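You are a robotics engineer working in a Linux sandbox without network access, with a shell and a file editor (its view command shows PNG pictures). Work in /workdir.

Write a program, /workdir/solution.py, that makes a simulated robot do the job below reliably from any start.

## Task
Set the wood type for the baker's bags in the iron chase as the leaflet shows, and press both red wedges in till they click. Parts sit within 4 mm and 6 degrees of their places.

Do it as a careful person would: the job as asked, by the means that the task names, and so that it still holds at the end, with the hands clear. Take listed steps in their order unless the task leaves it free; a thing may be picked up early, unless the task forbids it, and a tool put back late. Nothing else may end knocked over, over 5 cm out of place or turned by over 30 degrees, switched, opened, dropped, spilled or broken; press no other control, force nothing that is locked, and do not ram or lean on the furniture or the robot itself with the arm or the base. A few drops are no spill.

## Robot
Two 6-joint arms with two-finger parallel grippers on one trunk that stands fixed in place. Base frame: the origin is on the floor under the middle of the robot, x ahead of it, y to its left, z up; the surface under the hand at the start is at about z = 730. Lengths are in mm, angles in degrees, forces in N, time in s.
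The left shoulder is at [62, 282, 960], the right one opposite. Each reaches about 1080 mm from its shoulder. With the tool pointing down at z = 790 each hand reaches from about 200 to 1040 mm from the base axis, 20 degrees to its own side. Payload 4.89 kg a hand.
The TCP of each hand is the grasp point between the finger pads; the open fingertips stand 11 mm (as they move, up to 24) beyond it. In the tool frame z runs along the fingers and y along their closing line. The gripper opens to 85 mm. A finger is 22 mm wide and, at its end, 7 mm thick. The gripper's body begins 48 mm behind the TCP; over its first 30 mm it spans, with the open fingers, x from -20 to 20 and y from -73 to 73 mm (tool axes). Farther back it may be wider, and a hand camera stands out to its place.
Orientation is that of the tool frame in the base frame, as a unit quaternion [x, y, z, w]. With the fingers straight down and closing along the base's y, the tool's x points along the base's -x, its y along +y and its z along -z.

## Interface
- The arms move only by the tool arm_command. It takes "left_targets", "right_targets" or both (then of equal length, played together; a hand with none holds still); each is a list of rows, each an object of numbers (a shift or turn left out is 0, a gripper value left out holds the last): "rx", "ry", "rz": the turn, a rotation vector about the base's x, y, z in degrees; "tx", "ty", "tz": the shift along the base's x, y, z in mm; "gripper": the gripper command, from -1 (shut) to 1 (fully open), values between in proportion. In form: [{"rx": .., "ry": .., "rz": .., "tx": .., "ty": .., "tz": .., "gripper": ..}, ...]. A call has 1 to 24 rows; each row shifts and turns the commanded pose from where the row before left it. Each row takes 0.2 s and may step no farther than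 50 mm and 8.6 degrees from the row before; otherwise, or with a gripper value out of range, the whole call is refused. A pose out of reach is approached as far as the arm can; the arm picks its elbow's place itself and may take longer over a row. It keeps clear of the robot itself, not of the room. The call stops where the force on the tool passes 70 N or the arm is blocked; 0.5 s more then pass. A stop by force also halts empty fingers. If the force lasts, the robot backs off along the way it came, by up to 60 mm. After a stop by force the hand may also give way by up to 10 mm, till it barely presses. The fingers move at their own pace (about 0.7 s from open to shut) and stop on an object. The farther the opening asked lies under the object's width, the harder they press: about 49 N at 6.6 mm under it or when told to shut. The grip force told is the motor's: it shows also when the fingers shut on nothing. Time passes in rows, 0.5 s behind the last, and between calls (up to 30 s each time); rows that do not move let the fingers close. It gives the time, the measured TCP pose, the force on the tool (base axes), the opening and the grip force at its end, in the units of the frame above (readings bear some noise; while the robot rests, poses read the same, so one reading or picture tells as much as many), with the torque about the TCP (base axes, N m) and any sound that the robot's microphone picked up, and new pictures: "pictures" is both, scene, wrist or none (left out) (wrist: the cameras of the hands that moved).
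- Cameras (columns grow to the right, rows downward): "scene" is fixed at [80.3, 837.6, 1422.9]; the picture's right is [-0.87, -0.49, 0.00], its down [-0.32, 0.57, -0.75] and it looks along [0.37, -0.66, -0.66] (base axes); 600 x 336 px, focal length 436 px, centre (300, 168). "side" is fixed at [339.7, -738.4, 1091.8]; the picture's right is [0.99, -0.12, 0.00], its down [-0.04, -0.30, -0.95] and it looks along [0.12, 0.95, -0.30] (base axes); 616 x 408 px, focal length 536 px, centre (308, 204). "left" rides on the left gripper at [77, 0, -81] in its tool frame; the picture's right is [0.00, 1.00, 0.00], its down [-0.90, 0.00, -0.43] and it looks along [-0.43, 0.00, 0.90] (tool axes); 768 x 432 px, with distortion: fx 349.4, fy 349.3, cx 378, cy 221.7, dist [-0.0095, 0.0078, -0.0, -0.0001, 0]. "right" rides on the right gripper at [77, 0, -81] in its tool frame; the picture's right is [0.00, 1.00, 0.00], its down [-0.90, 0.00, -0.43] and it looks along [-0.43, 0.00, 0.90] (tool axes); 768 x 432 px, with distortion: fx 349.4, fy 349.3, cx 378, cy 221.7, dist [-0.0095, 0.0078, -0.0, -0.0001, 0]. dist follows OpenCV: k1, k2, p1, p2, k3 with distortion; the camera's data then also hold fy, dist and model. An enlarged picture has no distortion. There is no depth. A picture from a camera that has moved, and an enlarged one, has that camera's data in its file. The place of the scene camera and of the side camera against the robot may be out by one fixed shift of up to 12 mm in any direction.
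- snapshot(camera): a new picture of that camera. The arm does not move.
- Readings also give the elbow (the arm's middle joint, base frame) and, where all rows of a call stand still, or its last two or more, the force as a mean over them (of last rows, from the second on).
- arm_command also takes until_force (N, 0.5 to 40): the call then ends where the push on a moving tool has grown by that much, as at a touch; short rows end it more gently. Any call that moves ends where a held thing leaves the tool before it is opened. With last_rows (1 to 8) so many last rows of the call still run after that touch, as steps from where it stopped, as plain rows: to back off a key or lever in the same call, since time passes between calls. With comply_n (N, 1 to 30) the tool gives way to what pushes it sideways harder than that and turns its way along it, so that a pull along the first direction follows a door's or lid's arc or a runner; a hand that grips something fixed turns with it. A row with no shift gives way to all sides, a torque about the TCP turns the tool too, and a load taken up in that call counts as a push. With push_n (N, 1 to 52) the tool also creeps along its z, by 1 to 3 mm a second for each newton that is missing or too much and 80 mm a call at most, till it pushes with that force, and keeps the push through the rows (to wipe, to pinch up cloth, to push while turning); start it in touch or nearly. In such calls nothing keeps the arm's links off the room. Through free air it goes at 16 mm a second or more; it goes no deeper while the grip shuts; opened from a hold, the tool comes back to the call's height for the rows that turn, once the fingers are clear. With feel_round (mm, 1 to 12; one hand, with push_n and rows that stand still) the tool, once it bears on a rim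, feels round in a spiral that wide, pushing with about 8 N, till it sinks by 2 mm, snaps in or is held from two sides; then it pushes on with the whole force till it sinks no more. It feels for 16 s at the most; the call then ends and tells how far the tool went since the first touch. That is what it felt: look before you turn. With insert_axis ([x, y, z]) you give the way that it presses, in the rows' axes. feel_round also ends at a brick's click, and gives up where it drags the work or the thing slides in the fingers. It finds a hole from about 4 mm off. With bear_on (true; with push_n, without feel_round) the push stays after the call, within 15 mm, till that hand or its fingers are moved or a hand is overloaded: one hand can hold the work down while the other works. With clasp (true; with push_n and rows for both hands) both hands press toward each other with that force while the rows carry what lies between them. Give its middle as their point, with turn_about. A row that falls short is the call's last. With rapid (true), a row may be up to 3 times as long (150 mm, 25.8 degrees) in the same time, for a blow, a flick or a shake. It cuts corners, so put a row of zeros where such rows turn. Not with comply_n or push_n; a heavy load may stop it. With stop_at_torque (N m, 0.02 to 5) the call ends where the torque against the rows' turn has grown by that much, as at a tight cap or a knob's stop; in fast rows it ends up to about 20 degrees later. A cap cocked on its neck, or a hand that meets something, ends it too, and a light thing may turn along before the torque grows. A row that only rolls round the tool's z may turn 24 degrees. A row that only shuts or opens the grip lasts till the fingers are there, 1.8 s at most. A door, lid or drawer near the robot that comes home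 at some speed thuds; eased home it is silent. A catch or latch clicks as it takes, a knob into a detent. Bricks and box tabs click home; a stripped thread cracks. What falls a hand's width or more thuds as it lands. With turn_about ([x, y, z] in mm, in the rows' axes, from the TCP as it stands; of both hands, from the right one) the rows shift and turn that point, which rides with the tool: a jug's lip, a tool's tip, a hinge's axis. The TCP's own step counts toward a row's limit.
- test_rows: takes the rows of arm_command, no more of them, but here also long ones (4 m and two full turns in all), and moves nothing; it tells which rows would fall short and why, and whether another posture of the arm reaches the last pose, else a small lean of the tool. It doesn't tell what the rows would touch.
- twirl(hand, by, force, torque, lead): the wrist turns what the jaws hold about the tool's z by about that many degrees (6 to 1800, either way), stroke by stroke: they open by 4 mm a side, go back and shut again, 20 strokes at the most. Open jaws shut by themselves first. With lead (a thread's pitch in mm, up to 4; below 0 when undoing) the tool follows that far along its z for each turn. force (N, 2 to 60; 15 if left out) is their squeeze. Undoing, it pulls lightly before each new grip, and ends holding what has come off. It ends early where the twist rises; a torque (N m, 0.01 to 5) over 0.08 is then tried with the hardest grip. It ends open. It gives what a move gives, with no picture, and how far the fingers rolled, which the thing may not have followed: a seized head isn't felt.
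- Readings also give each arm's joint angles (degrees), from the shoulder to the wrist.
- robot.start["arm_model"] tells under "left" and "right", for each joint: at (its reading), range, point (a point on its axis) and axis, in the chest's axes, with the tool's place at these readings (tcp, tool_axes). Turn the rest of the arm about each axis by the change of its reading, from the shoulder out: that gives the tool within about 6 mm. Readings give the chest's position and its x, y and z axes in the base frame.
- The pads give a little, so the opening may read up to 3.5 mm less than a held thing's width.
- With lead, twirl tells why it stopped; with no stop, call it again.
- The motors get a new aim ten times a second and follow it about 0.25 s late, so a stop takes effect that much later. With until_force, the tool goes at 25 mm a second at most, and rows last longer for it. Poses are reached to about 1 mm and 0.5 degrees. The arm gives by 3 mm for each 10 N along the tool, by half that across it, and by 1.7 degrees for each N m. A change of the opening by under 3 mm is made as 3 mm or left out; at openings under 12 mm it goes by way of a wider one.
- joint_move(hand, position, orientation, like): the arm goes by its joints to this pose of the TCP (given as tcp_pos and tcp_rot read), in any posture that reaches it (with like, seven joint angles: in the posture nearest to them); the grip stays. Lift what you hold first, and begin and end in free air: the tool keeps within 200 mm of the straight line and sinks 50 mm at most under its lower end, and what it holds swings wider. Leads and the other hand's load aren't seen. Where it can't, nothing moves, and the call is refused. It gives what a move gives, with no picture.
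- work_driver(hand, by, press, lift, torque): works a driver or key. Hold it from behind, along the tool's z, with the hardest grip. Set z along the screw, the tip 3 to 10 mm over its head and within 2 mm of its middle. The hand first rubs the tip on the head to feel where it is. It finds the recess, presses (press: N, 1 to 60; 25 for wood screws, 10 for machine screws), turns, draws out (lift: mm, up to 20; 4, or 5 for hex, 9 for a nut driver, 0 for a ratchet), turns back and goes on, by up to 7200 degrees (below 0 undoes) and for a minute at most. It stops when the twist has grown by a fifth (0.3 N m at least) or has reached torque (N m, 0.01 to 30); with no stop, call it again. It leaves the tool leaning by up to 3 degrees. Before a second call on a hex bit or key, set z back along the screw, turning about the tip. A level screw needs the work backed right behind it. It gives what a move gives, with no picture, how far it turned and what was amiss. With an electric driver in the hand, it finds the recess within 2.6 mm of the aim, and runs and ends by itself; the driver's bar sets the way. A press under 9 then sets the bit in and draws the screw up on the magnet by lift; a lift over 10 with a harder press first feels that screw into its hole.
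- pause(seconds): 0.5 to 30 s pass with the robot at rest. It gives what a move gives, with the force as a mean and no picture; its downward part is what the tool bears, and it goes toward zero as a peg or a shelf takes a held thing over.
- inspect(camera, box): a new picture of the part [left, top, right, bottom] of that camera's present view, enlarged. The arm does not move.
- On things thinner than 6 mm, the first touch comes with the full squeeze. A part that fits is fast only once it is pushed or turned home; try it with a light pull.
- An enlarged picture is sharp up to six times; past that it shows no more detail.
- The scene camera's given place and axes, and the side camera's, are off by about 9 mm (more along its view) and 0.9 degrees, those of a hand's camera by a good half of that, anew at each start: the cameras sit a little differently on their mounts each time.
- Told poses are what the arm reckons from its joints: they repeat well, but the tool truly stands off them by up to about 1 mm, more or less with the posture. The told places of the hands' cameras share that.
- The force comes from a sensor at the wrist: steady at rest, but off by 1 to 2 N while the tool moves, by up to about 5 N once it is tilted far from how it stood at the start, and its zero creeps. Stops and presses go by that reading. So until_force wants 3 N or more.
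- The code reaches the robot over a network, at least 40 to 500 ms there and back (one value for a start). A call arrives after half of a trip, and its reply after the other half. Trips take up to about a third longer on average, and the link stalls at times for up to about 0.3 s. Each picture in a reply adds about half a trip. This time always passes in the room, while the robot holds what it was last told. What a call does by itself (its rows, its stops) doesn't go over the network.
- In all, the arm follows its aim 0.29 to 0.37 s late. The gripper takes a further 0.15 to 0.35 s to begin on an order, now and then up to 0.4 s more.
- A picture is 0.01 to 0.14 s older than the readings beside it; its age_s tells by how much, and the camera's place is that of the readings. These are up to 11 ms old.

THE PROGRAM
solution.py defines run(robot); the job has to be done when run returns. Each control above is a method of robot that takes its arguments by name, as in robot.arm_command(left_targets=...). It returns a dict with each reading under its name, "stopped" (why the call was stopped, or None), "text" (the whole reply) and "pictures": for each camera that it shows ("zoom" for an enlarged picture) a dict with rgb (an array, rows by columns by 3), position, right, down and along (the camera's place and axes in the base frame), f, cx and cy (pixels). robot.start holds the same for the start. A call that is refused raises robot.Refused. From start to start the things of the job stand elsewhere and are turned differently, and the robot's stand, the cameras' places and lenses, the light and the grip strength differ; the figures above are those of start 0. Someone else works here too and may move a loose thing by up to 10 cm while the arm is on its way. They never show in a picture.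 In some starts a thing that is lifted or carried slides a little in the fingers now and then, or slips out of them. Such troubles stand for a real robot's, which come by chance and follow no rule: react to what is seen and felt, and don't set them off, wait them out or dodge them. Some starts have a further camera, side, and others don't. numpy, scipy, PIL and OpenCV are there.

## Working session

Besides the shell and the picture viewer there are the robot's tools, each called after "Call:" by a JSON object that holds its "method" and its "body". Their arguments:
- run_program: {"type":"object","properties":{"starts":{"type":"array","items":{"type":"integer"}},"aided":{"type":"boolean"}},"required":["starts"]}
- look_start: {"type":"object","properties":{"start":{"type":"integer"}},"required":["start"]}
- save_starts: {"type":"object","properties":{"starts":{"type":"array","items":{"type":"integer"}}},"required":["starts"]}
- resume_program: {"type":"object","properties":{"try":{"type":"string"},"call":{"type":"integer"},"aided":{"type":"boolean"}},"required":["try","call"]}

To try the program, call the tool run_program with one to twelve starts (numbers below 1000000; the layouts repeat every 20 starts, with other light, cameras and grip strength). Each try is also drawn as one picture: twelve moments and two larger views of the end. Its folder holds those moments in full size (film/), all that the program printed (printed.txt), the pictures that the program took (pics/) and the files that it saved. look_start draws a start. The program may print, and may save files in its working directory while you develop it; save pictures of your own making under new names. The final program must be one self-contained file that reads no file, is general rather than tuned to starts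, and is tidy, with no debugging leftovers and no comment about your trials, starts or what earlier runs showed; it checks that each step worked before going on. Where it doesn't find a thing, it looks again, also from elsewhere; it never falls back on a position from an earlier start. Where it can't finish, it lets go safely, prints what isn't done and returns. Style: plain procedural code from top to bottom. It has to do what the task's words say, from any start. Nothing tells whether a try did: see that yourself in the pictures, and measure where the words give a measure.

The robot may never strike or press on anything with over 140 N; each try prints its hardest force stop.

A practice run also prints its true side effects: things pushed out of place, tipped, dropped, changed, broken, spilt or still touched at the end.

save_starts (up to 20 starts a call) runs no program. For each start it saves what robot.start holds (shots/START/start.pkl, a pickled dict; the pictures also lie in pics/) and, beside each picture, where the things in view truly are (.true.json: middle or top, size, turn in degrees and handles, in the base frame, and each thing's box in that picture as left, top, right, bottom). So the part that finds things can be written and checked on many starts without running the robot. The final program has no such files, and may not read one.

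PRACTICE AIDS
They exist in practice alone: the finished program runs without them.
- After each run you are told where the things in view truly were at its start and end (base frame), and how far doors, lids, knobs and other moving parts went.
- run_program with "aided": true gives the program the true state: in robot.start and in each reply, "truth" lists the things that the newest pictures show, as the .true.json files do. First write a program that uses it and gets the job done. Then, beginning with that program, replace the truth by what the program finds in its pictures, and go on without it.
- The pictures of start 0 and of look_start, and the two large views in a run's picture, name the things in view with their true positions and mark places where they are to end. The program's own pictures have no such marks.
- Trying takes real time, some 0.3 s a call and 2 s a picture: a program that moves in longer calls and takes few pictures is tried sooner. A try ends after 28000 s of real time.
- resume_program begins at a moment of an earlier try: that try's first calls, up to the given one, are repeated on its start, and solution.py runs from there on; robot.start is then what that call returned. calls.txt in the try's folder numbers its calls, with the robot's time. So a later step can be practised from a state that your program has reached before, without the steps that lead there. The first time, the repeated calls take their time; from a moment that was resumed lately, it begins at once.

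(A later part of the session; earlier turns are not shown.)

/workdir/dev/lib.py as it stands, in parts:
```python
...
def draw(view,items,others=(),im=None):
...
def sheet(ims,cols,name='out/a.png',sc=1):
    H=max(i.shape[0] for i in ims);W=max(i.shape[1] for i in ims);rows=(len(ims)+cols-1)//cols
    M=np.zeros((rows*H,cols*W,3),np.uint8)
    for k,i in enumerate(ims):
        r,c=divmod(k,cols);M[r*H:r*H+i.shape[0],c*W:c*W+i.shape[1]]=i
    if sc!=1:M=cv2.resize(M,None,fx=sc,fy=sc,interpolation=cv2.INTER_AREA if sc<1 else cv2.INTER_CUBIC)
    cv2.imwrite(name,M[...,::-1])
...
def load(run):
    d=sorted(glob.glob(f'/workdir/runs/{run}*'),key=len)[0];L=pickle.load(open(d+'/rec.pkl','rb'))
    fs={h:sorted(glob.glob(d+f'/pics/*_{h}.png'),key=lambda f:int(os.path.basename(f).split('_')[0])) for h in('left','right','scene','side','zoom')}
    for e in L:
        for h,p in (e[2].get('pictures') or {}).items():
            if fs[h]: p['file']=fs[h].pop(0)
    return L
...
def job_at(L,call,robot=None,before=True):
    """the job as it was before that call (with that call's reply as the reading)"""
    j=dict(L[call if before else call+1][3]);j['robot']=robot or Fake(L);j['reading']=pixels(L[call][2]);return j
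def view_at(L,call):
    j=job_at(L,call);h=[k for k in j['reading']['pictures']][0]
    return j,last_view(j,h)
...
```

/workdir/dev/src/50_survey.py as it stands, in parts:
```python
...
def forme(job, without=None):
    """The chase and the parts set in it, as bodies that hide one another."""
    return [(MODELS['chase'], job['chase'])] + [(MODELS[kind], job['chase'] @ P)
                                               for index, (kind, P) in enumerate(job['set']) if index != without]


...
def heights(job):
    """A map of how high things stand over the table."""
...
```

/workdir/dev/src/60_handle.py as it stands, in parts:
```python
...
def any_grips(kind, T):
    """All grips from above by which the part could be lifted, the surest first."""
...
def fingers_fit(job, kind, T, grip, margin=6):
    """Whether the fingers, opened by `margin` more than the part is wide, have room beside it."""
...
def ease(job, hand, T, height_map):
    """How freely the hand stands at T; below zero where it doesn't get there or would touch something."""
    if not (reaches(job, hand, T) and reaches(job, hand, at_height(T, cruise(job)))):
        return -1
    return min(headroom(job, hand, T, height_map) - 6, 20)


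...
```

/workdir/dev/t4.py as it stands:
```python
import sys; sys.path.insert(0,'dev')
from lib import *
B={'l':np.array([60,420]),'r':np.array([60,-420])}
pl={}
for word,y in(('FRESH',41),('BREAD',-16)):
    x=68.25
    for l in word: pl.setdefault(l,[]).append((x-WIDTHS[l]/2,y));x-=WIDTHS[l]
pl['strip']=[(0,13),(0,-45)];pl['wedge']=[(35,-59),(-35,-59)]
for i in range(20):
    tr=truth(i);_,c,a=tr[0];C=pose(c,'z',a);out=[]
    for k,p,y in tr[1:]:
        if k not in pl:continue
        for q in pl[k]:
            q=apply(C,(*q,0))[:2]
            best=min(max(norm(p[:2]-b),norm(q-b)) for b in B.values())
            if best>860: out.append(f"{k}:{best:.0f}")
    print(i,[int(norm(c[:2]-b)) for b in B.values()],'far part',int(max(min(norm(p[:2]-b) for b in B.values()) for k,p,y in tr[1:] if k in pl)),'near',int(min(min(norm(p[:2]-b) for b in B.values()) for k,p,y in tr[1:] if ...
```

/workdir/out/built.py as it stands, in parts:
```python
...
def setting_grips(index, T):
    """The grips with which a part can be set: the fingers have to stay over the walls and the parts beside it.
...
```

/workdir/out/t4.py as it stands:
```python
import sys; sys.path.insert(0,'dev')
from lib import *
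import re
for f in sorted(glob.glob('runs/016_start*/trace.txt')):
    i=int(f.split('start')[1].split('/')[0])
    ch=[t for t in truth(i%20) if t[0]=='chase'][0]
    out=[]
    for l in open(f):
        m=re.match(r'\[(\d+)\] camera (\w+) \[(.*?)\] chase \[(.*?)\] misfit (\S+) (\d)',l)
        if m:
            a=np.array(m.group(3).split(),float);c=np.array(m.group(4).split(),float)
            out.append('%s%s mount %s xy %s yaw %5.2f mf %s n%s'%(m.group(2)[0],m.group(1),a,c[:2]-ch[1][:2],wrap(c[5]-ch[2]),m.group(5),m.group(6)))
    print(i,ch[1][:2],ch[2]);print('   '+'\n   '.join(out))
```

Call:
{"method": "run_program", "body": {"starts": [8,9,10,13,14,18]}}

```text
start 8: the program ran to its end; ended at 1161 s after 495 calls; force stops 0; side effects: none; picture: runs/016_start8/film.png
truly, at the start (base frame, mm): iron chase middle [673.0, 48.0, 742.0], turned 81.0 degrees; letter f block middle [815.0, 96.0, 742.0], turned -37.0 degrees; letter r block middle [753.0, 248.0, 742.0], turned 37.0 degrees; letter e block middle [589.0, -173.0, 742.0], turned 127.0 degrees; letter s block middle [652.0, -264.0, 742.0], turned 126.0 degrees; letter h block middle [562.0, -342.0, 742.0], turned 117.0 degrees; spacer strip middle [501.0, 116.0, 737.0], turned -118.0 degrees; letter b block middle [739.0, 405.0, 742.0], turned -10.0 degrees; letter r block middle [839.0, 167.0, 742.0], turned 107.0 degrees; letter e block middle [549.0, 401.0, 742.0], turned -154.0 degrees; letter a block middle [815.0, -32.0, 742.0], turned 23.0 degrees; letter d block middle [629.0, 365.0, 742.0], turned -138.0 degrees; spacer strip middle [749.0, -252.0, 737.0], turned 64.0 degrees; locking wedge middle [656.0, 212.0, 737.0], turned -85.0 degrees; locking wedge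 middle [771.0, -140.0, 737.0], turned 147.0 degrees; letter p block middle [590.0, -105.0, 742.0], turned -94.0 degrees
truly, at the end (base frame, mm): iron chase middle [673.0, 48.0, 742.0], turned 81.0 degrees; letter f block middle [641.0, 111.0, 754.0], turned 81.0 degrees; letter r block middle [637.0, 85.0, 754.0], turned 81.0 degrees; letter e block middle [633.0, 59.0, 754.0], turned 81.0 degrees; letter s block middle [628.0, 33.0, 754.0], turned -99.0 degrees; letter h block middle [624.0, 4.0, 754.0], turned -99.0 degrees; spacer strip middle [660.0, 51.0, 749.0], turned 81.0 degrees; letter b block middle [698.0, 101.0, 754.0], turned 81.0 degrees; letter r block middle [693.0, 74.0, 754.0], turned 81.0 degrees; letter e block middle [689.0, 48.0, 754.0], turned 81.0 degrees; letter a block middle [684.0, 22.0, 754.0], turned 81.0 degrees; letter d block middle [679.0, -6.0, 754.0], turned 81.0 degrees; spacer strip middle [749.0, -252.0, 737.0], turned 64.0 degrees; locking wedge middle [656.0, 212.0, 737.0], turned -85.0 degrees; locking wedge middle [771.0, -140.0, 737.0], turned 147.0 degrees
Trying again: the part does not go down into its place.
Trying again: the part does not go down into its place.
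Trying again: the part does not go down into its place.
Trying again: the part does not go down into its place.
Trying again: the part does not go down into its place.
Trying again: the strip lies where I cannot take it.
Trying again: the strip lies where I cannot take it.
Trying again: the strip lies where I cannot take it.
Trying again: the strip lies where I cannot take it.
Trying again: the strip lies where I cannot take it.
Trying again: the strip lies where I cannot take it.
Trying again: the strip lies where I cannot take it.
Trying again: the strip lies where I cannot take it.
Trying again: the strip lies where I cannot take it.
Trying again: the strip lies where I cannot take it.
Trying again: the strip lies where I cannot take it.
Trying again: the strip lies where I cannot take it.
Trying again: the strip lies where I cannot take it.
Trying again: the strip lies where I cannot take it.
Trying again: the strip lies where I cannot take it.
Trying again: the strip lies where I cannot take it.
Trying again: the strip lies where I cannot take it.
Trying again: the strip lies where I cannot take it.
Trying again: the strip lies where I cannot take it.
Trying again: the strip lies where I cannot take it.
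Trying again: the strip lies where I cannot take it.
Trying again: the strip lies where I cannot take it.
Trying again: the strip lies where I cannot take it.
Trying again: the strip lies where I cannot take it.
Trying again: the strip lies where I cannot take it.
Trying again: the strip lies where I cannot take it.
Trying again: the strip lies where I cannot take it.
Trying again: the strip lies where I cannot take it.
Trying again: the strip lies where I cannot take it.
Trying again: the strip lies where I cannot take it.
Trying again: the strip lies where I cannot take it.
Giving up: the same step keeps going wrong.
Not done: the strip (part 12) is not set; the wedge (part 13) is not set; the wedge (part 14) is not set; wedge 1 has not clicked in; wedge 2 has not clicked in.

start 9: the program ran to its end; ended at 1029 s after 431 calls; force stops 0; side effects: none; picture: runs/016_start9/film.png
truly, at the start (base frame, mm): iron chase middle [636.0, -50.0, 742.0], turned -90.0 degrees; letter f block middle [415.0, 327.0, 742.0], turned 98.0 degrees; letter r block middle [404.0, -7.0, 742.0], turned -139.0 degrees; letter e block middle [702.0, -231.0, 742.0], turned 177.0 degrees; letter s block middle [471.0, -47.0, 742.0], turned -10.0 degrees; letter h block middle [506.0, -403.0, 742.0], turned -167.0 degrees; spacer strip middle [618.0, 209.0, 737.0], turned -166.0 degrees; letter b block middle [630.0, 324.0, 742.0], turned 55.0 degrees; letter r block middle [685.0, 88.0, 742.0], turned 98.0 degrees; letter e block middle [779.0, -100.0, 742.0], turned -15.0 degrees; letter a block middle [763.0, -220.0, 742.0], turned 149.0 degrees; letter d block middle [724.0, 312.0, 742.0], turned -122.0 degrees; spacer strip middle [711.0, -347.0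, 737.0], turned 140.0 degrees; locking wedge middle [663.0, 139.0, 737.0], turned 27.0 degrees; locking wedge middle [456.0, -236.0, 737.0], turned -126.0 degrees; letter n block middle [618.0, -205.0, 742.0], turned -88.0 degrees
truly, at the end (base frame, mm): iron chase middle [636.0, -50.0, 742.0], turned -90.0 degrees; letter f block middle [678.0, -107.0, 754.0], turned -90.0 degrees; letter r block middle [678.0, -80.0, 754.0], turned -90.0 degrees; letter e block middle [621.0, -52.0, 754.0], turned -90.0 degrees; letter s block middle [678.0, -27.0, 754.0], turned -90.0 degrees; letter h block middle [678.0, 2.0, 754.0], turned 90.0 degrees; spacer strip middle [649.0, -50.0, 749.0], turned 90.0 degrees; letter b block middle [621.0, -106.0, 754.0], turned -90.0 degrees; letter r block middle [621.0, -79.0, 754.0], turned -90.0 degrees; letter e block middle [678.0, -53.0, 754.0], turned -90.0 degrees; letter a block middle [621.0, -25.0, 754.0], turned -90.0 degrees; letter d block middle [621.0, 3.0, 754.0], turned -90.0 degrees; spacer strip middle [592.0, -49.0, 749.0], turned 90.0 degrees; locking wedge middle [577.0, -85.0, 753.0], turned 90.0 degrees; locking wedge middle [577.0, -15.0, 753.0], turned 90.0 degrees; letter p block middle [540.0, -205.0, 742.0], turned -94.0 degrees
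Trying again: the part has slid in the fingers.
Trying again: the part has slid in the fingers.
Trying again: the wedge is no longer where it was.
FRESH BREAD is set, and both wedges have clicked in.

start 10: the program ran to its end; ended at 1058 s after 416 calls; force stops 0; side effects: none; picture: runs/016_start10/film.png
truly, at the start (base frame, mm): iron chase middle [687.0, -136.0, 742.0], turned -178.0 degrees; letter f block middle [522.0, 155.0, 742.0], turned 121.0 degrees; letter r block middle [375.0, 281.0, 742.0], turned 126.0 degrees; letter e block middle [487.0, -431.0, 742.0], turned 176.0 degrees; letter s block middle [441.0, -202.0, 742.0], turned 12.0 degrees; letter h block middle [395.0, -394.0, 742.0], turned -120.0 degrees; spacer strip middle [693.0, 71.0, 737.0], turned -154.0 degrees; letter b block middle [530.0, 226.0, 742.0], turned 163.0 degrees; letter r block middle [483.0, -93.0, 742.0], turned 30.0 degrees; letter e block middle [426.0, 73.0, 742.0], turned 31.0 degrees; letter a block middle [600.0, -572.0, 742.0], turned 67.0 degrees; letter d block middle [584.0, -6.0, 742.0], turned -30.0 degrees; spacer strip middle [543.0, -419.0, 737.0], turned -76.0 degrees; locking wedge middle [539.0, 56.0, 737.0], turned 128.0 degrees; locking wedge middle [602.0, -345.0, 737.0], turned 81.0 degrees; letter n block middle [568.0, -255.0, 742.0], turned -88.0 degrees
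truly, at the end (base frame, mm): iron chase middle [687.0, -136.0, 742.0], turned -178.0 degrees; letter f block middle [632.0, -181.0, 754.0], turned -178.0 degrees; letter r block middle [657.0, -123.0, 754.0], turned -178.0 degrees; letter e block middle [684.0, -122.0, 754.0], turned -178.0 degrees; letter s block middle [711.0, -178.0, 754.0], turned -178.0 degrees; letter h block middle [740.0, -176.0, 754.0], turned 2.0 degrees; spacer strip middle [687.0, -150.0, 749.0], turned 2.0 degrees; letter b block middle [630.0, -124.0, 754.0], turned -178.0 degrees; letter r block middle [658.0, -180.0, 754.0], turned -178.0 degrees; letter e block middle [685.0, -179.0, 754.0], turned -178.0 degrees; letter a block middle [711.0, -121.0, 754.0], turned -178.0 degrees; letter d block middle [739.0, -120.0, 754.0], turned -178.0 degrees; spacer strip middle [685.0, -92.0, 749.0], turned 3.0 degrees; locking wedge middle [650.0, -79.0, 753.0], turned -178.0 degrees; locking wedge middle [720.0, -76.0, 753.0], turned 3.0 degrees; letter p block middle [490.0, -255.0, 742.0], turned -94.0 degrees
Trying again: the letter S is no longer where it was.
FRESH BREAD is set, and both wedges have clicked in.

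start 13: the program ran to its end; ended at 1067 s after 387 calls; force stops 0; side effects: none; picture: runs/016_start13/film.png
truly, at the start (base frame, mm): iron chase middle [581.0, 21.0, 742.0], turned 92.0 degrees; letter f block middle [876.0, 142.0, 742.0], turned 170.0 degrees; letter r block middle [450.0, 136.0, 742.0], turned 140.0 degrees; letter e block middle [555.0, -233.0, 742.0], turned -151.0 degrees; letter s block middle [786.0, -57.0, 742.0], turned -128.0 degrees; letter h block middle [867.0, -50.0, 742.0], turned 92.0 degrees; spacer strip middle [761.0, 360.0, 737.0], turned 68.0 degrees; letter b block middle [792.0, 156.0, 742.0], turned 108.0 degrees; letter r block middle [563.0, 158.0, 742.0], turned -51.0 degrees; letter e block middle [755.0, 91.0, 742.0], turned 160.0 degrees; letter a block middle [795.0, 26.0, 742.0], turned 138.0 degrees; letter d block middle [563.0, 246.0, 742.0], turned -140.0 degrees; spacer strip middle [696.0, -281.0, 737.0], turned 98.0 degrees; locking wedge middle [537.0, 328.0, 737.0], turned -49.0 degrees; locking wedge middle [729.0, -446.0, 737.0], turned 141.0 degrees; letter p block middle [640.0, -105.0, 742.0], turned -94.0 degrees
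truly, at the end (base frame, mm): iron chase middle [581.0, 21.0, 742.0], turned 92.0 degrees; letter f block middle [537.0, 76.0, 754.0], turned 92.0 degrees; letter r block middle [538.0, 50.0, 754.0], turned 92.0 degrees; letter e block middle [539.0, 23.0, 754.0], turned 92.0 degrees; letter s block middle [540.0, -3.0, 754.0], turned 92.0 degrees; letter h block middle [541.0, -32.0, 754.0], turned 92.0 degrees; spacer strip middle [625.0, 22.0, 749.0], turned -88.0 degrees; letter b block middle [594.0, 77.0, 754.0], turned 92.0 degrees; letter r block middle [595.0, 50.0, 754.0], turned 92.0 degrees; letter e block middle [596.0, 23.0, 754.0], turned 92.0 degrees; letter a block middle [597.0, -3.0, 754.0], turned 92.0 degrees; letter d block middle [598.0, -32.0, 754.0], turned 92.0 degrees; spacer strip middle [568.0, 20.0, 749.0], turned 92.0 degrees; locking wedge middle [638.0, 58.0, 753.0], turned -88.0 degrees; locking wedge middle [641.0, -12.0, 753.0], turned 92.0 degrees
Trying again: the strip does not seem to sit in its place.
FRESH BREAD is set, and both wedges have clicked in.

start 14: the program ran to its end; ended at 406 s after 158 calls; force stops 0; side effects: none; picture: runs/016_start14/film.png
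truly, at the start (base frame, mm): iron chase middle [466.0, 0.0, 742.0], turned -95.0 degrees; letter f block middle [465.0, 182.0, 742.0], turned 52.0 degrees; letter r block middle [396.0, 342.0, 742.0], turned -19.0 degrees; letter e block middle [663.0, 25.0, 742.0], turned -8.0 degrees; letter s block middle [410.0, -371.0, 742.0], turned 62.0 degrees; letter h block middle [688.0, -256.0, 742.0], turned -39.0 degrees; spacer strip middle [538.0, 344.0, 737.0], turned 104.0 degrees; letter b block middle [616.0, 111.0, 742.0], turned -155.0 degrees; letter r block middle [723.0, 69.0, 742.0], turned -126.0 degrees; letter e block middle [590.0, -96.0, 742.0], turned -4.0 degrees; letter a block middle [394.0, -228.0, 742.0], turned 19.0 degrees; letter d block middle [387.0, 154.0, 742.0], turned 21.0 degrees; spacer strip middle [588.0, -510.0, 737.0], turned -85.0 degrees; locking wedge middle [673.0, 216.0, 737.0], turned -8.0 degrees; locking wedge middle [633.0, -222.0, 737.0], turned 104.0 degrees; letter n block middle [568.0, -205.0, 742.0], turned -88.0 degrees
truly, at the end (base frame, mm): iron chase middle [466.0, 0.0, 742.0], turned -95.0 degrees; letter f block middle [502.0, -60.0, 754.0], turned -95.0 degrees; letter r block middle [396.0, 342.0, 742.0], turned -19.0 degrees; letter e block middle [663.0, 25.0, 742.0], turned -8.0 degrees; letter s block middle [509.0, 19.0, 754.0], turned -95.0 degrees; letter h block middle [511.0, 48.0, 754.0], turned -95.0 degrees; spacer strip middle [538.0, 344.0, 737.0], turned 104.0 degrees; letter b block middle [616.0, 111.0, 742.0], turned -155.0 degrees; letter r block middle [504.0, -34.0, 754.0], turned -95.0 degrees; letter e block middle [507.0, -7.0, 754.0], turned -95.0 degrees; letter a block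 middle [394.0, -228.0, 742.0], turned 19.0 degrees; letter d block middle [387.0, 154.0, 742.0], turned 21.0 degrees; spacer strip middle [588.0, -510.0, 737.0], turned -85.0 degrees; locking wedge middle [673.0, 216.0, 737.0], turned -8.0 degrees; locking wedge middle [633.0, -222.0, 737.0], turned 104.0 degrees; letter p block middle [490.0, -205.0, 742.0], turned -94.0 degrees
Trying again: the strip lies where I cannot take it.
Trying again: the strip lies where I cannot take it.
Trying again: the strip lies where I cannot take it.
Trying again: the strip lies where I cannot take it.
Trying again: the strip lies where I cannot take it.
Trying again: the strip lies where I cannot take it.
Trying again: the strip lies where I cannot take it.
Trying again: the strip lies where I cannot take it.
Trying again: the strip lies where I cannot take it.
Trying again: the strip lies where I cannot take it.
Trying again: the strip lies where I cannot take it.
Trying again: the strip lies where I cannot take it.
Trying again: the strip lies where I cannot take it.
Trying again: the strip lies where I cannot take it.
Trying again: the strip lies where I cannot take it.
Trying again: the strip lies where I cannot take it.
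Trying again: the strip lies where I cannot take it.
Trying again: the strip lies where I cannot take it.
Trying again: the strip lies where I cannot take it.
Trying again: the strip lies where I cannot take it.
Trying again: the strip lies where I cannot take it.
Trying again: the strip lies where I cannot take it.
Trying again: the strip lies where I cannot take it.
Trying again: the strip lies where I cannot take it.
Trying again: the strip lies where I cannot take it.
Trying again: the strip lies where I cannot take it.
Trying again: the strip lies where I cannot take it.
Trying again: the strip lies where I cannot take it.
Trying again: the strip lies where I cannot take it.
Trying again: the strip lies where I cannot take it.
Trying again: the strip lies where I cannot take it.
Giving up: the same step keeps going wrong.
Not done: the strip (part 6) is not set; the letter B (part 7) is not set; the letter R (part 8) is not set; the letter E (part 9) is not set; the letter A (part 10) is not set; the letter D (part 11) is not set; the strip (part 12) is not set; the wedge (part 13) is not set; the wedge (part 14) is not set; wedge 1 has not clicked in; wedge 2 has not clicked in.

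start 18: the program ran to its end; ended at 1357 s after 502 calls; force stops 0; side effects: none; picture: runs/016_start18/film.png
truly, at the start (base frame, mm): iron chase middle [551.0, 9.0, 742.0], turned 178.0 degrees; letter f block middle [378.0, 93.0, 742.0], turned 37.0 degrees; letter r block middle [781.0, 122.0, 742.0], turned -157.0 degrees; letter e block middle [431.0, -246.0, 742.0], turned -49.0 degrees; letter s block middle [558.0, -265.0, 742.0], turned 120.0 degrees; letter h block middle [683.0, -199.0, 742.0], turned 130.0 degrees; spacer strip middle [625.0, 284.0, 737.0], turned -178.0 degrees; letter b block middle [699.0, 418.0, 742.0], turned -25.0 degrees; letter r block middle [741.0, -73.0, 742.0], turned 32.0 degrees; letter e block middle [718.0, 113.0, 742.0], turned -22.0 degrees; letter a block middle [613.0, -410.0, 742.0], turned -123.0 degrees; letter d block middle [570.0, 194.0, 742.0], turned -158.0 degrees; spacer strip middle [696.0, -303.0, 737.0], turned 23.0 degrees; locking wedge middle [408.0, 358.0, 737.0], turned 135.0 degrees; locking wedge middle [762.0, -154.0, 737.0], turned -43.0 degrees; letter p block middle [540.0, -155.0, 742.0], turned -94.0 degrees
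truly, at the end (base frame, mm): iron chase middle [551.0, 9.0, 742.0], turned 178.0 degrees; letter f block middle [493.0, -31.0, 754.0], turned 178.0 degrees; letter r block middle [523.0, 25.0, 754.0], turned 178.0 degrees; letter e block middle [550.0, 24.0, 754.0], turned 178.0 degrees; letter s block middle [572.0, -34.0, 754.0], turned -2.0 degrees; letter h block middle [601.0, -35.0, 754.0], turned -2.0 degrees; spacer strip middle [550.0, -5.0, 749.0], turned 178.0 degrees; letter b block middle [496.0, 26.0, 754.0], turned 178.0 degrees; letter r block middle [519.0, -32.0, 754.0], turned 178.0 degrees; letter e block middle [546.0, -33.0, 754.0], turned 178.0 degrees; letter a block middle [576.0, 23.0, 754.0], turned 178.0 degrees; letter d block middle [605.0, 22.0, 754.0], turned 178.0 degrees; spacer strip middle [553.0, 53.0, 749.0], turned -2.0 degrees; locking wedge middle [588.0, 66.0, 753.0], turned -2.0 degrees; locking wedge middle [519.0, 69.0, 753.0], turned -2.0 degrees; letter p block middle [540.0, -155.0, 742.0], turned -94.0 degrees
Trying again: the part does not go down into its place.
Trying again: the part has slid in the fingers.
Trying again: the wedge slipped out of the fingers.
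FRESH BREAD is set, and both wedges have clicked in.
```

```bash
cd /workdir; sed -i "s/glob.glob('runs\/01\[2-9\]_start\*/glob.glob('runs\/016_start*/" out/t4.py; python out/t4.py; echo; awk -F'[][]' '($2>=250)' runs/016_start8/trace.txt | grep -v "cannot take" | cut -c1-200 | head -70
```

```text
10 [ 687. -136.] -178.0
   l17 mount [  -0.92  -32.65 -106.87    0.14    0.29   -0.41] xy [-0.68 -0.33] yaw  0.30 mf 0.34 n6
   r29 mount [  -1.03  -31.77 -110.49   -0.12    0.36   -0.17] xy [-0.04 -0.28] yaw  0.16 mf 0.17 n6
13 [581.  21.] 92.0
   l17 mount [  -1.03  -38.11 -101.15    0.25    0.02    0.29] xy [-0.19 -0.45] yaw -0.10 mf 0.37 n6
   r29 mount [  1.36 -35.49 -98.12   0.24  -0.1   -0.2 ] xy [0.13 0.7 ] yaw -0.08 mf 0.24 n6
14 [466.   0.] -95.0
   l17 mount [   1.02  -35.18 -106.      0.03   -0.05    0.69] xy [-0.41  0.14] yaw  0.23 mf 0.19 n6
   r29 mount [  -0.6   -32.55 -113.7    -0.05   -0.69    0.19] xy [-0.13  0.12] yaw  0.26 mf 0.17 n5
18 [551.   9.] 178.0
   l17 mount [   0.96  -41.56 -108.93    0.1     0.04   -0.33] xy [-0.2  -0.95] yaw -0.27 mf 0.19 n6
   r29 mount [   0.53  -30.64 -106.34   -0.1     0.38   -0.12] xy [ 0.34 -0.46] yaw -0.30 mf 0.16 n6
8 [673.  48.] 81.0
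   l16 mount [  -3.01  -34.3  -105.18    0.33   -0.13    0.55] xy [1.03 0.38] yaw -0.37 mf 0.21 n6
   r28 mount [   3.09  -37.52 -106.4     0.45    0.65   -0.07] xy [0.1  0.65] yaw -0.49 mf 0.23 n5
9 [636. -50.] -90.0
   l17 mount [  -1.17  -36.87 -112.08    0.46    0.05    0.05] xy [0.06 0.73] yaw  0.04 mf 0.16 n6
   r29 mount [   5.95  -34.05 -114.84    0.27   -0.3     0.17] xy [-0.45 -0.14] yaw -0.03 mf 0.22 n6

[250] take strip left 0.97 [ 0.96  0.39  0.02  0.   -0.    0.04]
[253] gripped 14.80 15.00 61.90 [-0.29  0.64 -0.67  0.    0.    0.  ]
[256] in hand 0.97 [ 4.18  0.16 -0.31  0.   -0.08  0.14]
[256] chase 0.93 [-0.16  0.12  0.01 -0.    0.   -0.03]
[256] set F?(-0.2 -0.2 0.2) R?(0.1 -0.4 -0.1) E(0.3 -0.3 -0.0) S(0.3 -0.1 -0.5) H(0.1 -0.2 0.2)
[258] lower [ 0.   -5.87] 0.30 -> [ 0.22 -5.25 12.56 -0.02  0.08  0.17] stopped in row 15 (left hand): the force on the tool changed by as much as was asked; the commanded pose now lies on the row's l
[261] lower [ 0.9  -5.87] 0.30 -> [ 1.05 -6.24 12.11  0.01 -0.24  0.17] stopped in row 5 (left hand): the force on the tool changed by as much as was asked; the commanded pose now lies on the row's li
[264] lower [-0.9  -5.87] 0.30 -> [-0.96 -5.61 11.82  0.17 -0.23 -0.24] stopped in row 5 (left hand): the force on the tool changed by as much as was asked; the commanded pose now lies on the row's li
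[267] lower [ 1.8  -5.87] 0.30 -> [ 1.44 -5.89 11.86 -0.18  0.07 -0.15] stopped in row 5 (left hand): the force on the tool changed by as much as was asked; the commanded pose now lies on the row's li
[270] lower [-1.8  -5.87] 0.30 -> [-1.6  -6.13 11.77  0.06  0.17  0.33] stopped in row 5 (left hand): the force on the tool changed by as much as was asked; the commanded pose now lies on the row's li
[273] lower [ 2.7  -5.87] 0.30 -> [ 2.75 -6.03 11.21  0.01 -0.24  0.01] stopped in row 6 (left hand): the force on the tool changed by as much as was asked; the commanded pose now lies on the row's li
[274] MISHAP the part does not go down into its place
[277] in hand 0.89 [-0.14 -0.32 -0.31 -0.   -0.25 -0.41]
[280] down [-0.35 -0.28 -0.9  -0.09  0.44  0.08]
[285] stray strip 125 -0.34 [687.36  11.99 807.32  47.28  44.17 -55.08] from [  8.41 -44.57]
[285] stray strip 170 -0.00 [626.35 224.87 748.56   6.88  -8.7  140.45] from [-53.68 173.83]
[288] chase 0.91 [-0.15 -0.2  -0.03 -0.    0.    0.08]
[288] set F(-0.2 -0.2 0.1) R(0.1 -0.3 -0.1) E(0.2 -0.5 0.1) S(0.1 -0.2 -0.3) H(0.0 -0.4 -0.1)
[289] examine strip [(0.97, 1), (0.97, 1), (0.87, 1), (0.87, 1), (0.02, 1), (0.02, 1), (0.0, 1), (0.0, 1), (0.0, 1), (0.0, 1), (0.0, 1), (0.0, 1)] [454.25   7.43 730.01  -0.    -0.   -39.65]
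[291] take strip left 0.97 [ 0.67  0.01  0.02  0.   -0.    0.02]
[294] gripped 14.80 15.00 59.90 [ 0.18  0.3   1.13  0.36 -0.01 -0.01]
[297] in hand 0.99 [ 4.09  0.11 -0.38  0.   -0.05  0.07]
[297] chase 0.93 [-0.1   0.2   0.01 -0.    0.   -0.03]
[297] set F?(-0.2 -0.2 0.1) R?(0.1 -0.3 -0.1) E(0.2 -0.3 -0.1) S(0.2 -0.1 -0.5) H(0.1 -0.3 -0.0)
[299] lower [ 0.   -5.84] 0.30 -> [ 0.28 -6.88 12.47  0.02 -0.36  0.25] stopped in row 14 (left hand): the force on the tool changed by as much as was asked; the commanded pose now lies on the row's l
[302] lower [ 0.9  -5.84] 0.30 -> [ 1.14 -5.92 13.26 -0.03  0.28 -0.33] stopped in row 5 (left hand): the force on the tool changed by as much as was asked; the commanded pose now lies on the row's li
[305] lower [-0.9  -5.84] 0.30 -> [-0.73 -5.19 12.27 -0.3  -0.39  0.32] stopped in row 5 (left hand): the force on the tool changed by as much as was asked; the commanded pose now lies on the row's li
[308] lower [ 1.8  -5.84] 0.30 -> [ 1.37 -6.18 12.64  0.47  0.16 -0.16] stopped in row 5 (left hand): the force on the tool changed by as much as was asked; the commanded pose now lies on the row's li
[311] lower [-1.8  -5.84] 0.30 -> [-1.44 -5.93 12.43 -0.34  0.09 -0.16] stopped in row 6 (left hand): the force on the tool changed by as much as was asked; the commanded pose now lies on the row's li
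[314] lower [ 2.7  -5.84] 0.30 -> [ 2.6  -6.09 11.99  0.01 -0.2   0.32] stopped in row 5 (left hand): the force on the tool changed by as much as was asked; the commanded pose now lies on the row's li
[315] MISHAP the part does not go down into its place
[318] in hand 0.96 [-0.1  -0.25 -0.3  -0.   -0.21 -0.31]
[321] down [ 0.05 -0.42 -0.55 -0.06  0.25  0.41]
[326] stray strip 125 -0.35 [658.69  34.91 805.91  69.61 -49.08 112.15] from [-17.81 -21.23]
[326] stray strip 170 -0.00 [646.29 243.27 730.88  -0.19  -0.72 -23.59] from [-33.95 193.33]
[329] chase 0.93 [-0.21 -0.01 -0.02 -0.   -0.    0.05]
[329] set F(-0.2 -0.1 0.1) R(0.1 -0.3 -0.0) E(0.2 -0.6 0.2) S(0.1 -0.2 -0.4) H(-0.0 -0.4 -0.1)
[330] examine strip [(0.96, 1), (0.96, 1), (0.85, 1), (0.89, 1), (0.02, 1), (0.02, 1), (0.04, 1), (0.04, 1), (0.0, 1), (0.0, 1), (0.0, 1), (0.0, 1)] [454.11   7.42 730.01  -0.    -0.   -39.61]
[332] take strip left 0.96 [ 1.84  0.3  -0.   -0.    0.    0.09]
[335] gripped 14.80 15.00 61.50 [ 0.35  0.58  0.51 -0.   -0.   -0.01]
[338] in hand 0.99 [ 4.84  0.18 -0.32  0.   -0.05  0.14]
[338] chase 0.92 [-0.2   0.07  0.   -0.    0.   -0.04]
[338] set F?(-0.2 -0.1 0.1) R?(0.1 -0.3 -0.0) E(0.1 -0.6 -0.1) S(0.1 -0.4 -0.4) H(0.1 -0.5 -0.0)
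[340] lower [ 0.   -6.13] 0.30 -> [-0.12 -6.23 12.83  0.16 -0.04 -0.14] stopped in row 13 (left hand): the force on the tool changed by as much as was asked; the commanded pose now lies on the row's l
[343] lower [ 0.9  -6.13] 0.30 -> [ 1.06 -6.11 12.38 -0.55 -0.34 -0.06] stopped in row 5 (left hand): the force on the tool changed by as much as was asked; the commanded pose now lies on the row's li
[346] lower [-0.9  -6.13] 0.30 -> [-0.71 -5.73 12.63  0.16 -0.04 -0.06] stopped in row 5 (left hand): the force on the tool changed by as much as was asked; the commanded pose now lies on the row's li
[349] lower [ 1.8  -6.13] 0.30 -> [ 1.92 -6.52 12.86 -0.1   0.18 -0.06] stopped in row 4 (left hand): the force on the tool changed by as much as was asked; the commanded pose now lies on the row's li
[352] lower [-1.8  -6.13] 0.30 -> [-2.32 -5.79  0.93  0.16 -0.04 -0.06] None
[359] slide (0, 1, 0) True [-0.39 -4.29 31.9 ] [-0.4, 0.3, 1.0]
[365] pinpoint strip 0.89 [   0.34   13.32    1.47    2.08   -0.55 -179.8 ] edges [0.99, 0.99] [-0.44 -0.14 -0.93  0.86 -0.84 -0.18]
[365] error strip [ 0.79 -0.04  0.55 -1.21 -0.49 -0.01]
[366] examine B read B 0.95 0.97 [739.47 405.78 730.51   0.    -0.   -10.04]
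[368] take B left 0.97 [-0.02 -0.12  0.02 -0.   -0.   -0.05]
[371] gripped 42.10 42.00 61.90 [-0.26  0.09 -0.38 -0.25 -0.21 -0.22]
[374] in hand 0.91 [ 0.44 -0.05  1.83  0.   -0.27 -0.03]
[374] chase 0.98 [-0.    0.   -0.03 -0.    0.    0.04]
[374] set F(0.0 -0.0 0.0) R(0.1 -0.1 -0.1) E(0.1 -0.1 -0.1) S(0.1 -0.0 -0.4) H?(0.1 -0.5 -0.0) s(0.8 0.0 -0.2)
[376] lower [ 53.35 -18.24] 1.29 -> [ 53.34 -17.52   1.5    0.07   0.03   0.02] None
[377] slide (0, 1, 0) True [ 53.95 -14.92  38.9 ] [0.0, -0.3, 0.8]
[379] slide (1, 0, 0) True [ 56.45 -15.32  38.5 ] [-1.7, -1.3, 0.9]
[383] chase 0.99 [-0.2  -0.01  0.   -0.    0.   -0.04]
[383] set F(0.2 -0.1 0.1) R(0.1 -0.1 0.1) E(0.1 -0.1 0.0) S(0.1 -0.2 -0.5) H(0.1 -0.2 0.1) s(1.1 -0.3 -0.3)
[383] confirm B 0.95
[383] error B [-0.01 -0.43  0.15 -0.   -0.06  0.12]
[384] examine R read R 0.93 0.97 [839.34 167.97 730.5   -0.    -0.   106.65]
[386] take R left 0.95 [ 0.05  0.01  0.01  0.   -0.    0.14]
[389] gripped 42.10 42.00 62.00 [ 0.37 -0.5  -1.18 -0.07 -0.09 -0.2 ]
[392] in hand 0.90 [ 0.37 -0.09 -0.38  0.   -0.12 -0.07]
[392] chase 0.98 [-0.03 -0.04  0.01  0.    0.    0.02]
[392] set F?(0.2 -0.1 0.1) R(0.1 0.1 0.1) E(0.1 -0.1 0.0) S(0.1 -0.0 -0.5) H(-0.0 -0.0 -0.2) s(1.1 -0.1 -0.2) B?(-0.0 -0.4 0.1)
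```

```bash
cd /workdir; awk -F'[][]' '($2>=120)' runs/016_start14/trace.txt | cut -c1-260 | head -20
```

```text
[123] chase 0.98 [ 0.19  0.05  0.01 -0.    0.01  0.07]
[123] set F(-0.1 -0.5 -0.0) R(0.0 -0.6 0.2) E(0.2 -0.5 -0.3) S(0.2 -0.5 -0.3)
[123] confirm H 0.95
[123] error H [ 0.01 -0.52  0.31  0.01 -0.02 -0.  ]
[126] examine strip [(0.98, 1), (0.98, 1), (0.98, 1), (0.98, 1), (0.04, 1), (0.04, 1), (0.0, 1), (0.0, 1), (0.03, 1), (0.03, 1), (0.0, 1), (0.0, 1)] [538.26 343.67 729.3    0.    -0.   -75.92]
[126] MISHAP the strip lies where I cannot take it
[127] examine strip [(0.98, 1), (0.98, 1), (0.98, 1), (0.98, 1), (0.04, 1), (0.04, 1), (0.03, 1), (0.0, 1), (0.0, 1), (0.0, 1), (0.0, 1), (0.0, 1)] [538.25 343.56 729.3    0.    -0.   -75.91]
[127] MISHAP the strip lies where I cannot take it
[128] examine strip [(0.97, 1), (0.97, 1), (0.97, 1), (0.97, 1), (0.04, 1), (0.04, 1), (0.0, 1), (0.03, 1), (0.0, 1), (0.0, 1), (0.0, 1), (0.0, 1)] [538.34 343.7  729.31   0.    -0.   -75.97]
[128] MISHAP the strip lies where I cannot take it
[129] examine strip [(0.97, 1), (0.97, 1), (0.97, 1), (0.97, 1), (0.04, 1), (0.04, 1), (0.03, 1), (0.0, 1), (0.0, 1), (0.0, 1), (0.0, 1), (0.03, 1)] [538.3  343.55 729.31   0.    -0.   -75.95]
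[129] MISHAP the strip lies where I cannot take it
[130] examine strip [(0.97, 1), (0.97, 1), (0.97, 1), (0.97, 1), (0.04, 1), (0.04, 1), (0.03, 1), (0.02, 1), (0.03, 1), (0.02, 1), (0.0, 1), (0.0, 1)] [538.32 343.45 729.31   0.    -0.   -75.94]
[130] MISHAP the strip lies where I cannot take it
[131] examine strip [(0.97, 1), (0.97, 1), (0.97, 1), (0.97, 1), (0.03, 1), (0.03, 1), (0.03, 1), (0.03, 1), (0.0, 1), (0.0, 1), (0.0, 1), (0.0, 1)] [538.33 343.42 729.31   0.    -0.   -75.93]
[131] MISHAP the strip lies where I cannot take it
[132] examine strip [(0.97, 1), (0.97, 1), (0.97, 1), (0.97, 1), (0.03, 1), (0.03, 1), (0.03, 1), (0.03, 1), (0.0, 1), (0.0, 1), (0.0, 1), (0.0, 1)] [538.32 343.41 729.31   0.    -0.   -75.94]
[132] MISHAP the strip lies where I cannot take it
[133] examine strip [(0.98, 1), (0.98, 1), (0.98, 1), (0.98, 1), (0.04, 1), (0.04, 1), (0.0, 1), (0.0, 1), (0.0, 1), (0.0, 1), (0.03, 1), (0.03, 1)] [538.39 343.42 729.31   0.    -0.   -75.91]
[133] MISHAP the strip lies where I cannot take it
```

```bash
cd /workdir; cat > out/t9.py <<'EOF'
import sys; sys.path.insert(0,'dev')
from lib import *
L=load('016_start14');j=job_at(L,127)
for t in j['things']: print(t['kind'],t['xy'],t['whole'],round(t['range']))
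T=[t for t in j['things'] if t['kind']=='strip' and t['xy'][1]>0][-1]['pose']
hm=heights(j)
for g in setting_grips(5,T):
    print('fit',fingers_fit(j,'strip',T,g),[(h,[round(ease(j,h,P@g,hm),1) for P in (T,j['chase']@ORDER[5][1])]) for h in HANDS])
print(sum(fingers_fit(j,'strip',T,g) for g in any_grips('strip',T)))
L=load('016_start8');ims=[]
for c in (256,297):
    j,v=view_at(L,c)
    for jj in (j,job_at(L,c,before=False)):
        T=v['tool']@inv(jj['held']['grip'])
        im=draw(v,[('strip',T)],forme(j),np.uint8(np.clip(v['rgb']*1.3,0,255)))
        ims.append(im[:,300:470])
sheet(ims,4,sc=2.3)
EOF
python out/t9.py; grep -E "in hand" runs/016_start*/trace.txt | awk '{print}' | cut -c6-120 | awk -F'[][]' '{split($4,a," "); if (a[1]>2||a[1]<-2||a[3]>2||a[3]<-2.5||a[5]>1||a[5]<-1) print}'
```

```text
wedge [ 633.2  -221.26] True 245
P [ 490.69 -204.86] True 488
A [ 394.9  -227.19] True 379
N [ 569.   -204.64] True 315
E [663.67  25.02] True 264
D [522.08 365.59] False 1350
D [535.64 310.7 ] False 1350
D [387.25 154.73] True 245
strip [ 588.66 -509.46] True 702
D [ 773.9  -748.99] False 2031
D [ 854.48 -729.92] False 2130
D [ 890.46 -803.08] False 2130
D [ 319.19 -727.79] False 1973
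wedge [672.45 217.08] True 524
B [615.99 112.11] True 634
R [395.81 342.77] True 480
strip [538.26 343.67] True 0
fit False [('left', [20, 20]), ('right', [-1, 20])]
fit False [('left', [20, 20]), ('right', [-1, 20])]
0
016_start10/trace.txt:[290] in hand 0.97 [ 3.68 -0.15 -3.03 -0.    0.14 -0.08]
016_start10/trace.txt:[379] in hand 0.99 [-1.62  0.    2.89  0.   -0.16 -0.  ]
016_start13/trace.txt:[134] in hand 0.99 [ 0.04  0.13 -2.81  0.    0.13 -0.07]
016_start18/trace.txt:[141] in hand 1.00 [ 0.08 -0.03 -3.21 -0.    0.14  0.15]
016_start18/trace.txt:[182] in hand 1.00 [ 0.51 -0.01 -3.3  -0.    0.2   0.1 ]
016_start18/trace.txt:[317] in hand 1.00 [ 3.08 -0.12 -3.63 -0.    0.06 -0.06]
016_start18/trace.txt:[335] in hand 0.97 [ 0.8   0.06 -3.81 -0.    0.2   0.18]
016_start18/trace.txt:[353] in hand 0.99 [ 0.44 -0.07 -3.18  0.    0.12  0.08]
016_start8/trace.txt:[133] in hand 0.98 [ 4.31  0.14 -0.45  0.   -0.06  0.19]
016_start8/trace.txt:[154] in hand 0.98 [-2.47 -0.3  -0.6  -0.   -0.31 -0.42]
016_start8/trace.txt:[174] in hand 0.98 [ 4.21  0.13 -0.37  0.   -0.02  0.14]
016_start8/trace.txt:[215] in hand 0.99 [ 3.74  0.15 -0.3   0.   -0.02  0.29]
016_start8/trace.txt:[256] in hand 0.97 [ 4.18  0.16 -0.31  0.   -0.08  0.14]
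016_start8/trace.txt:[297] in hand 0.99 [ 4.09  0.11 -0.38  0.   -0.05  0.07]
016_start8/trace.txt:[338] in hand 0.99 [ 4.84  0.18 -0.32  0.   -0.05  0.14]
016_start9/trace.txt:[134] in hand 1.00 [ 0.31 -0.1  -3.61 -0.    0.09 -0.09]
016_start9/trace.txt:[152] in hand 0.99 [ 0.5  -0.08 -3.6  -0.    0.11 -0.1 ]
016_start9/trace.txt:[170] in hand 0.98 [ 0.48 -0.12 -3.2   0.   -0.01 -0.05]
```

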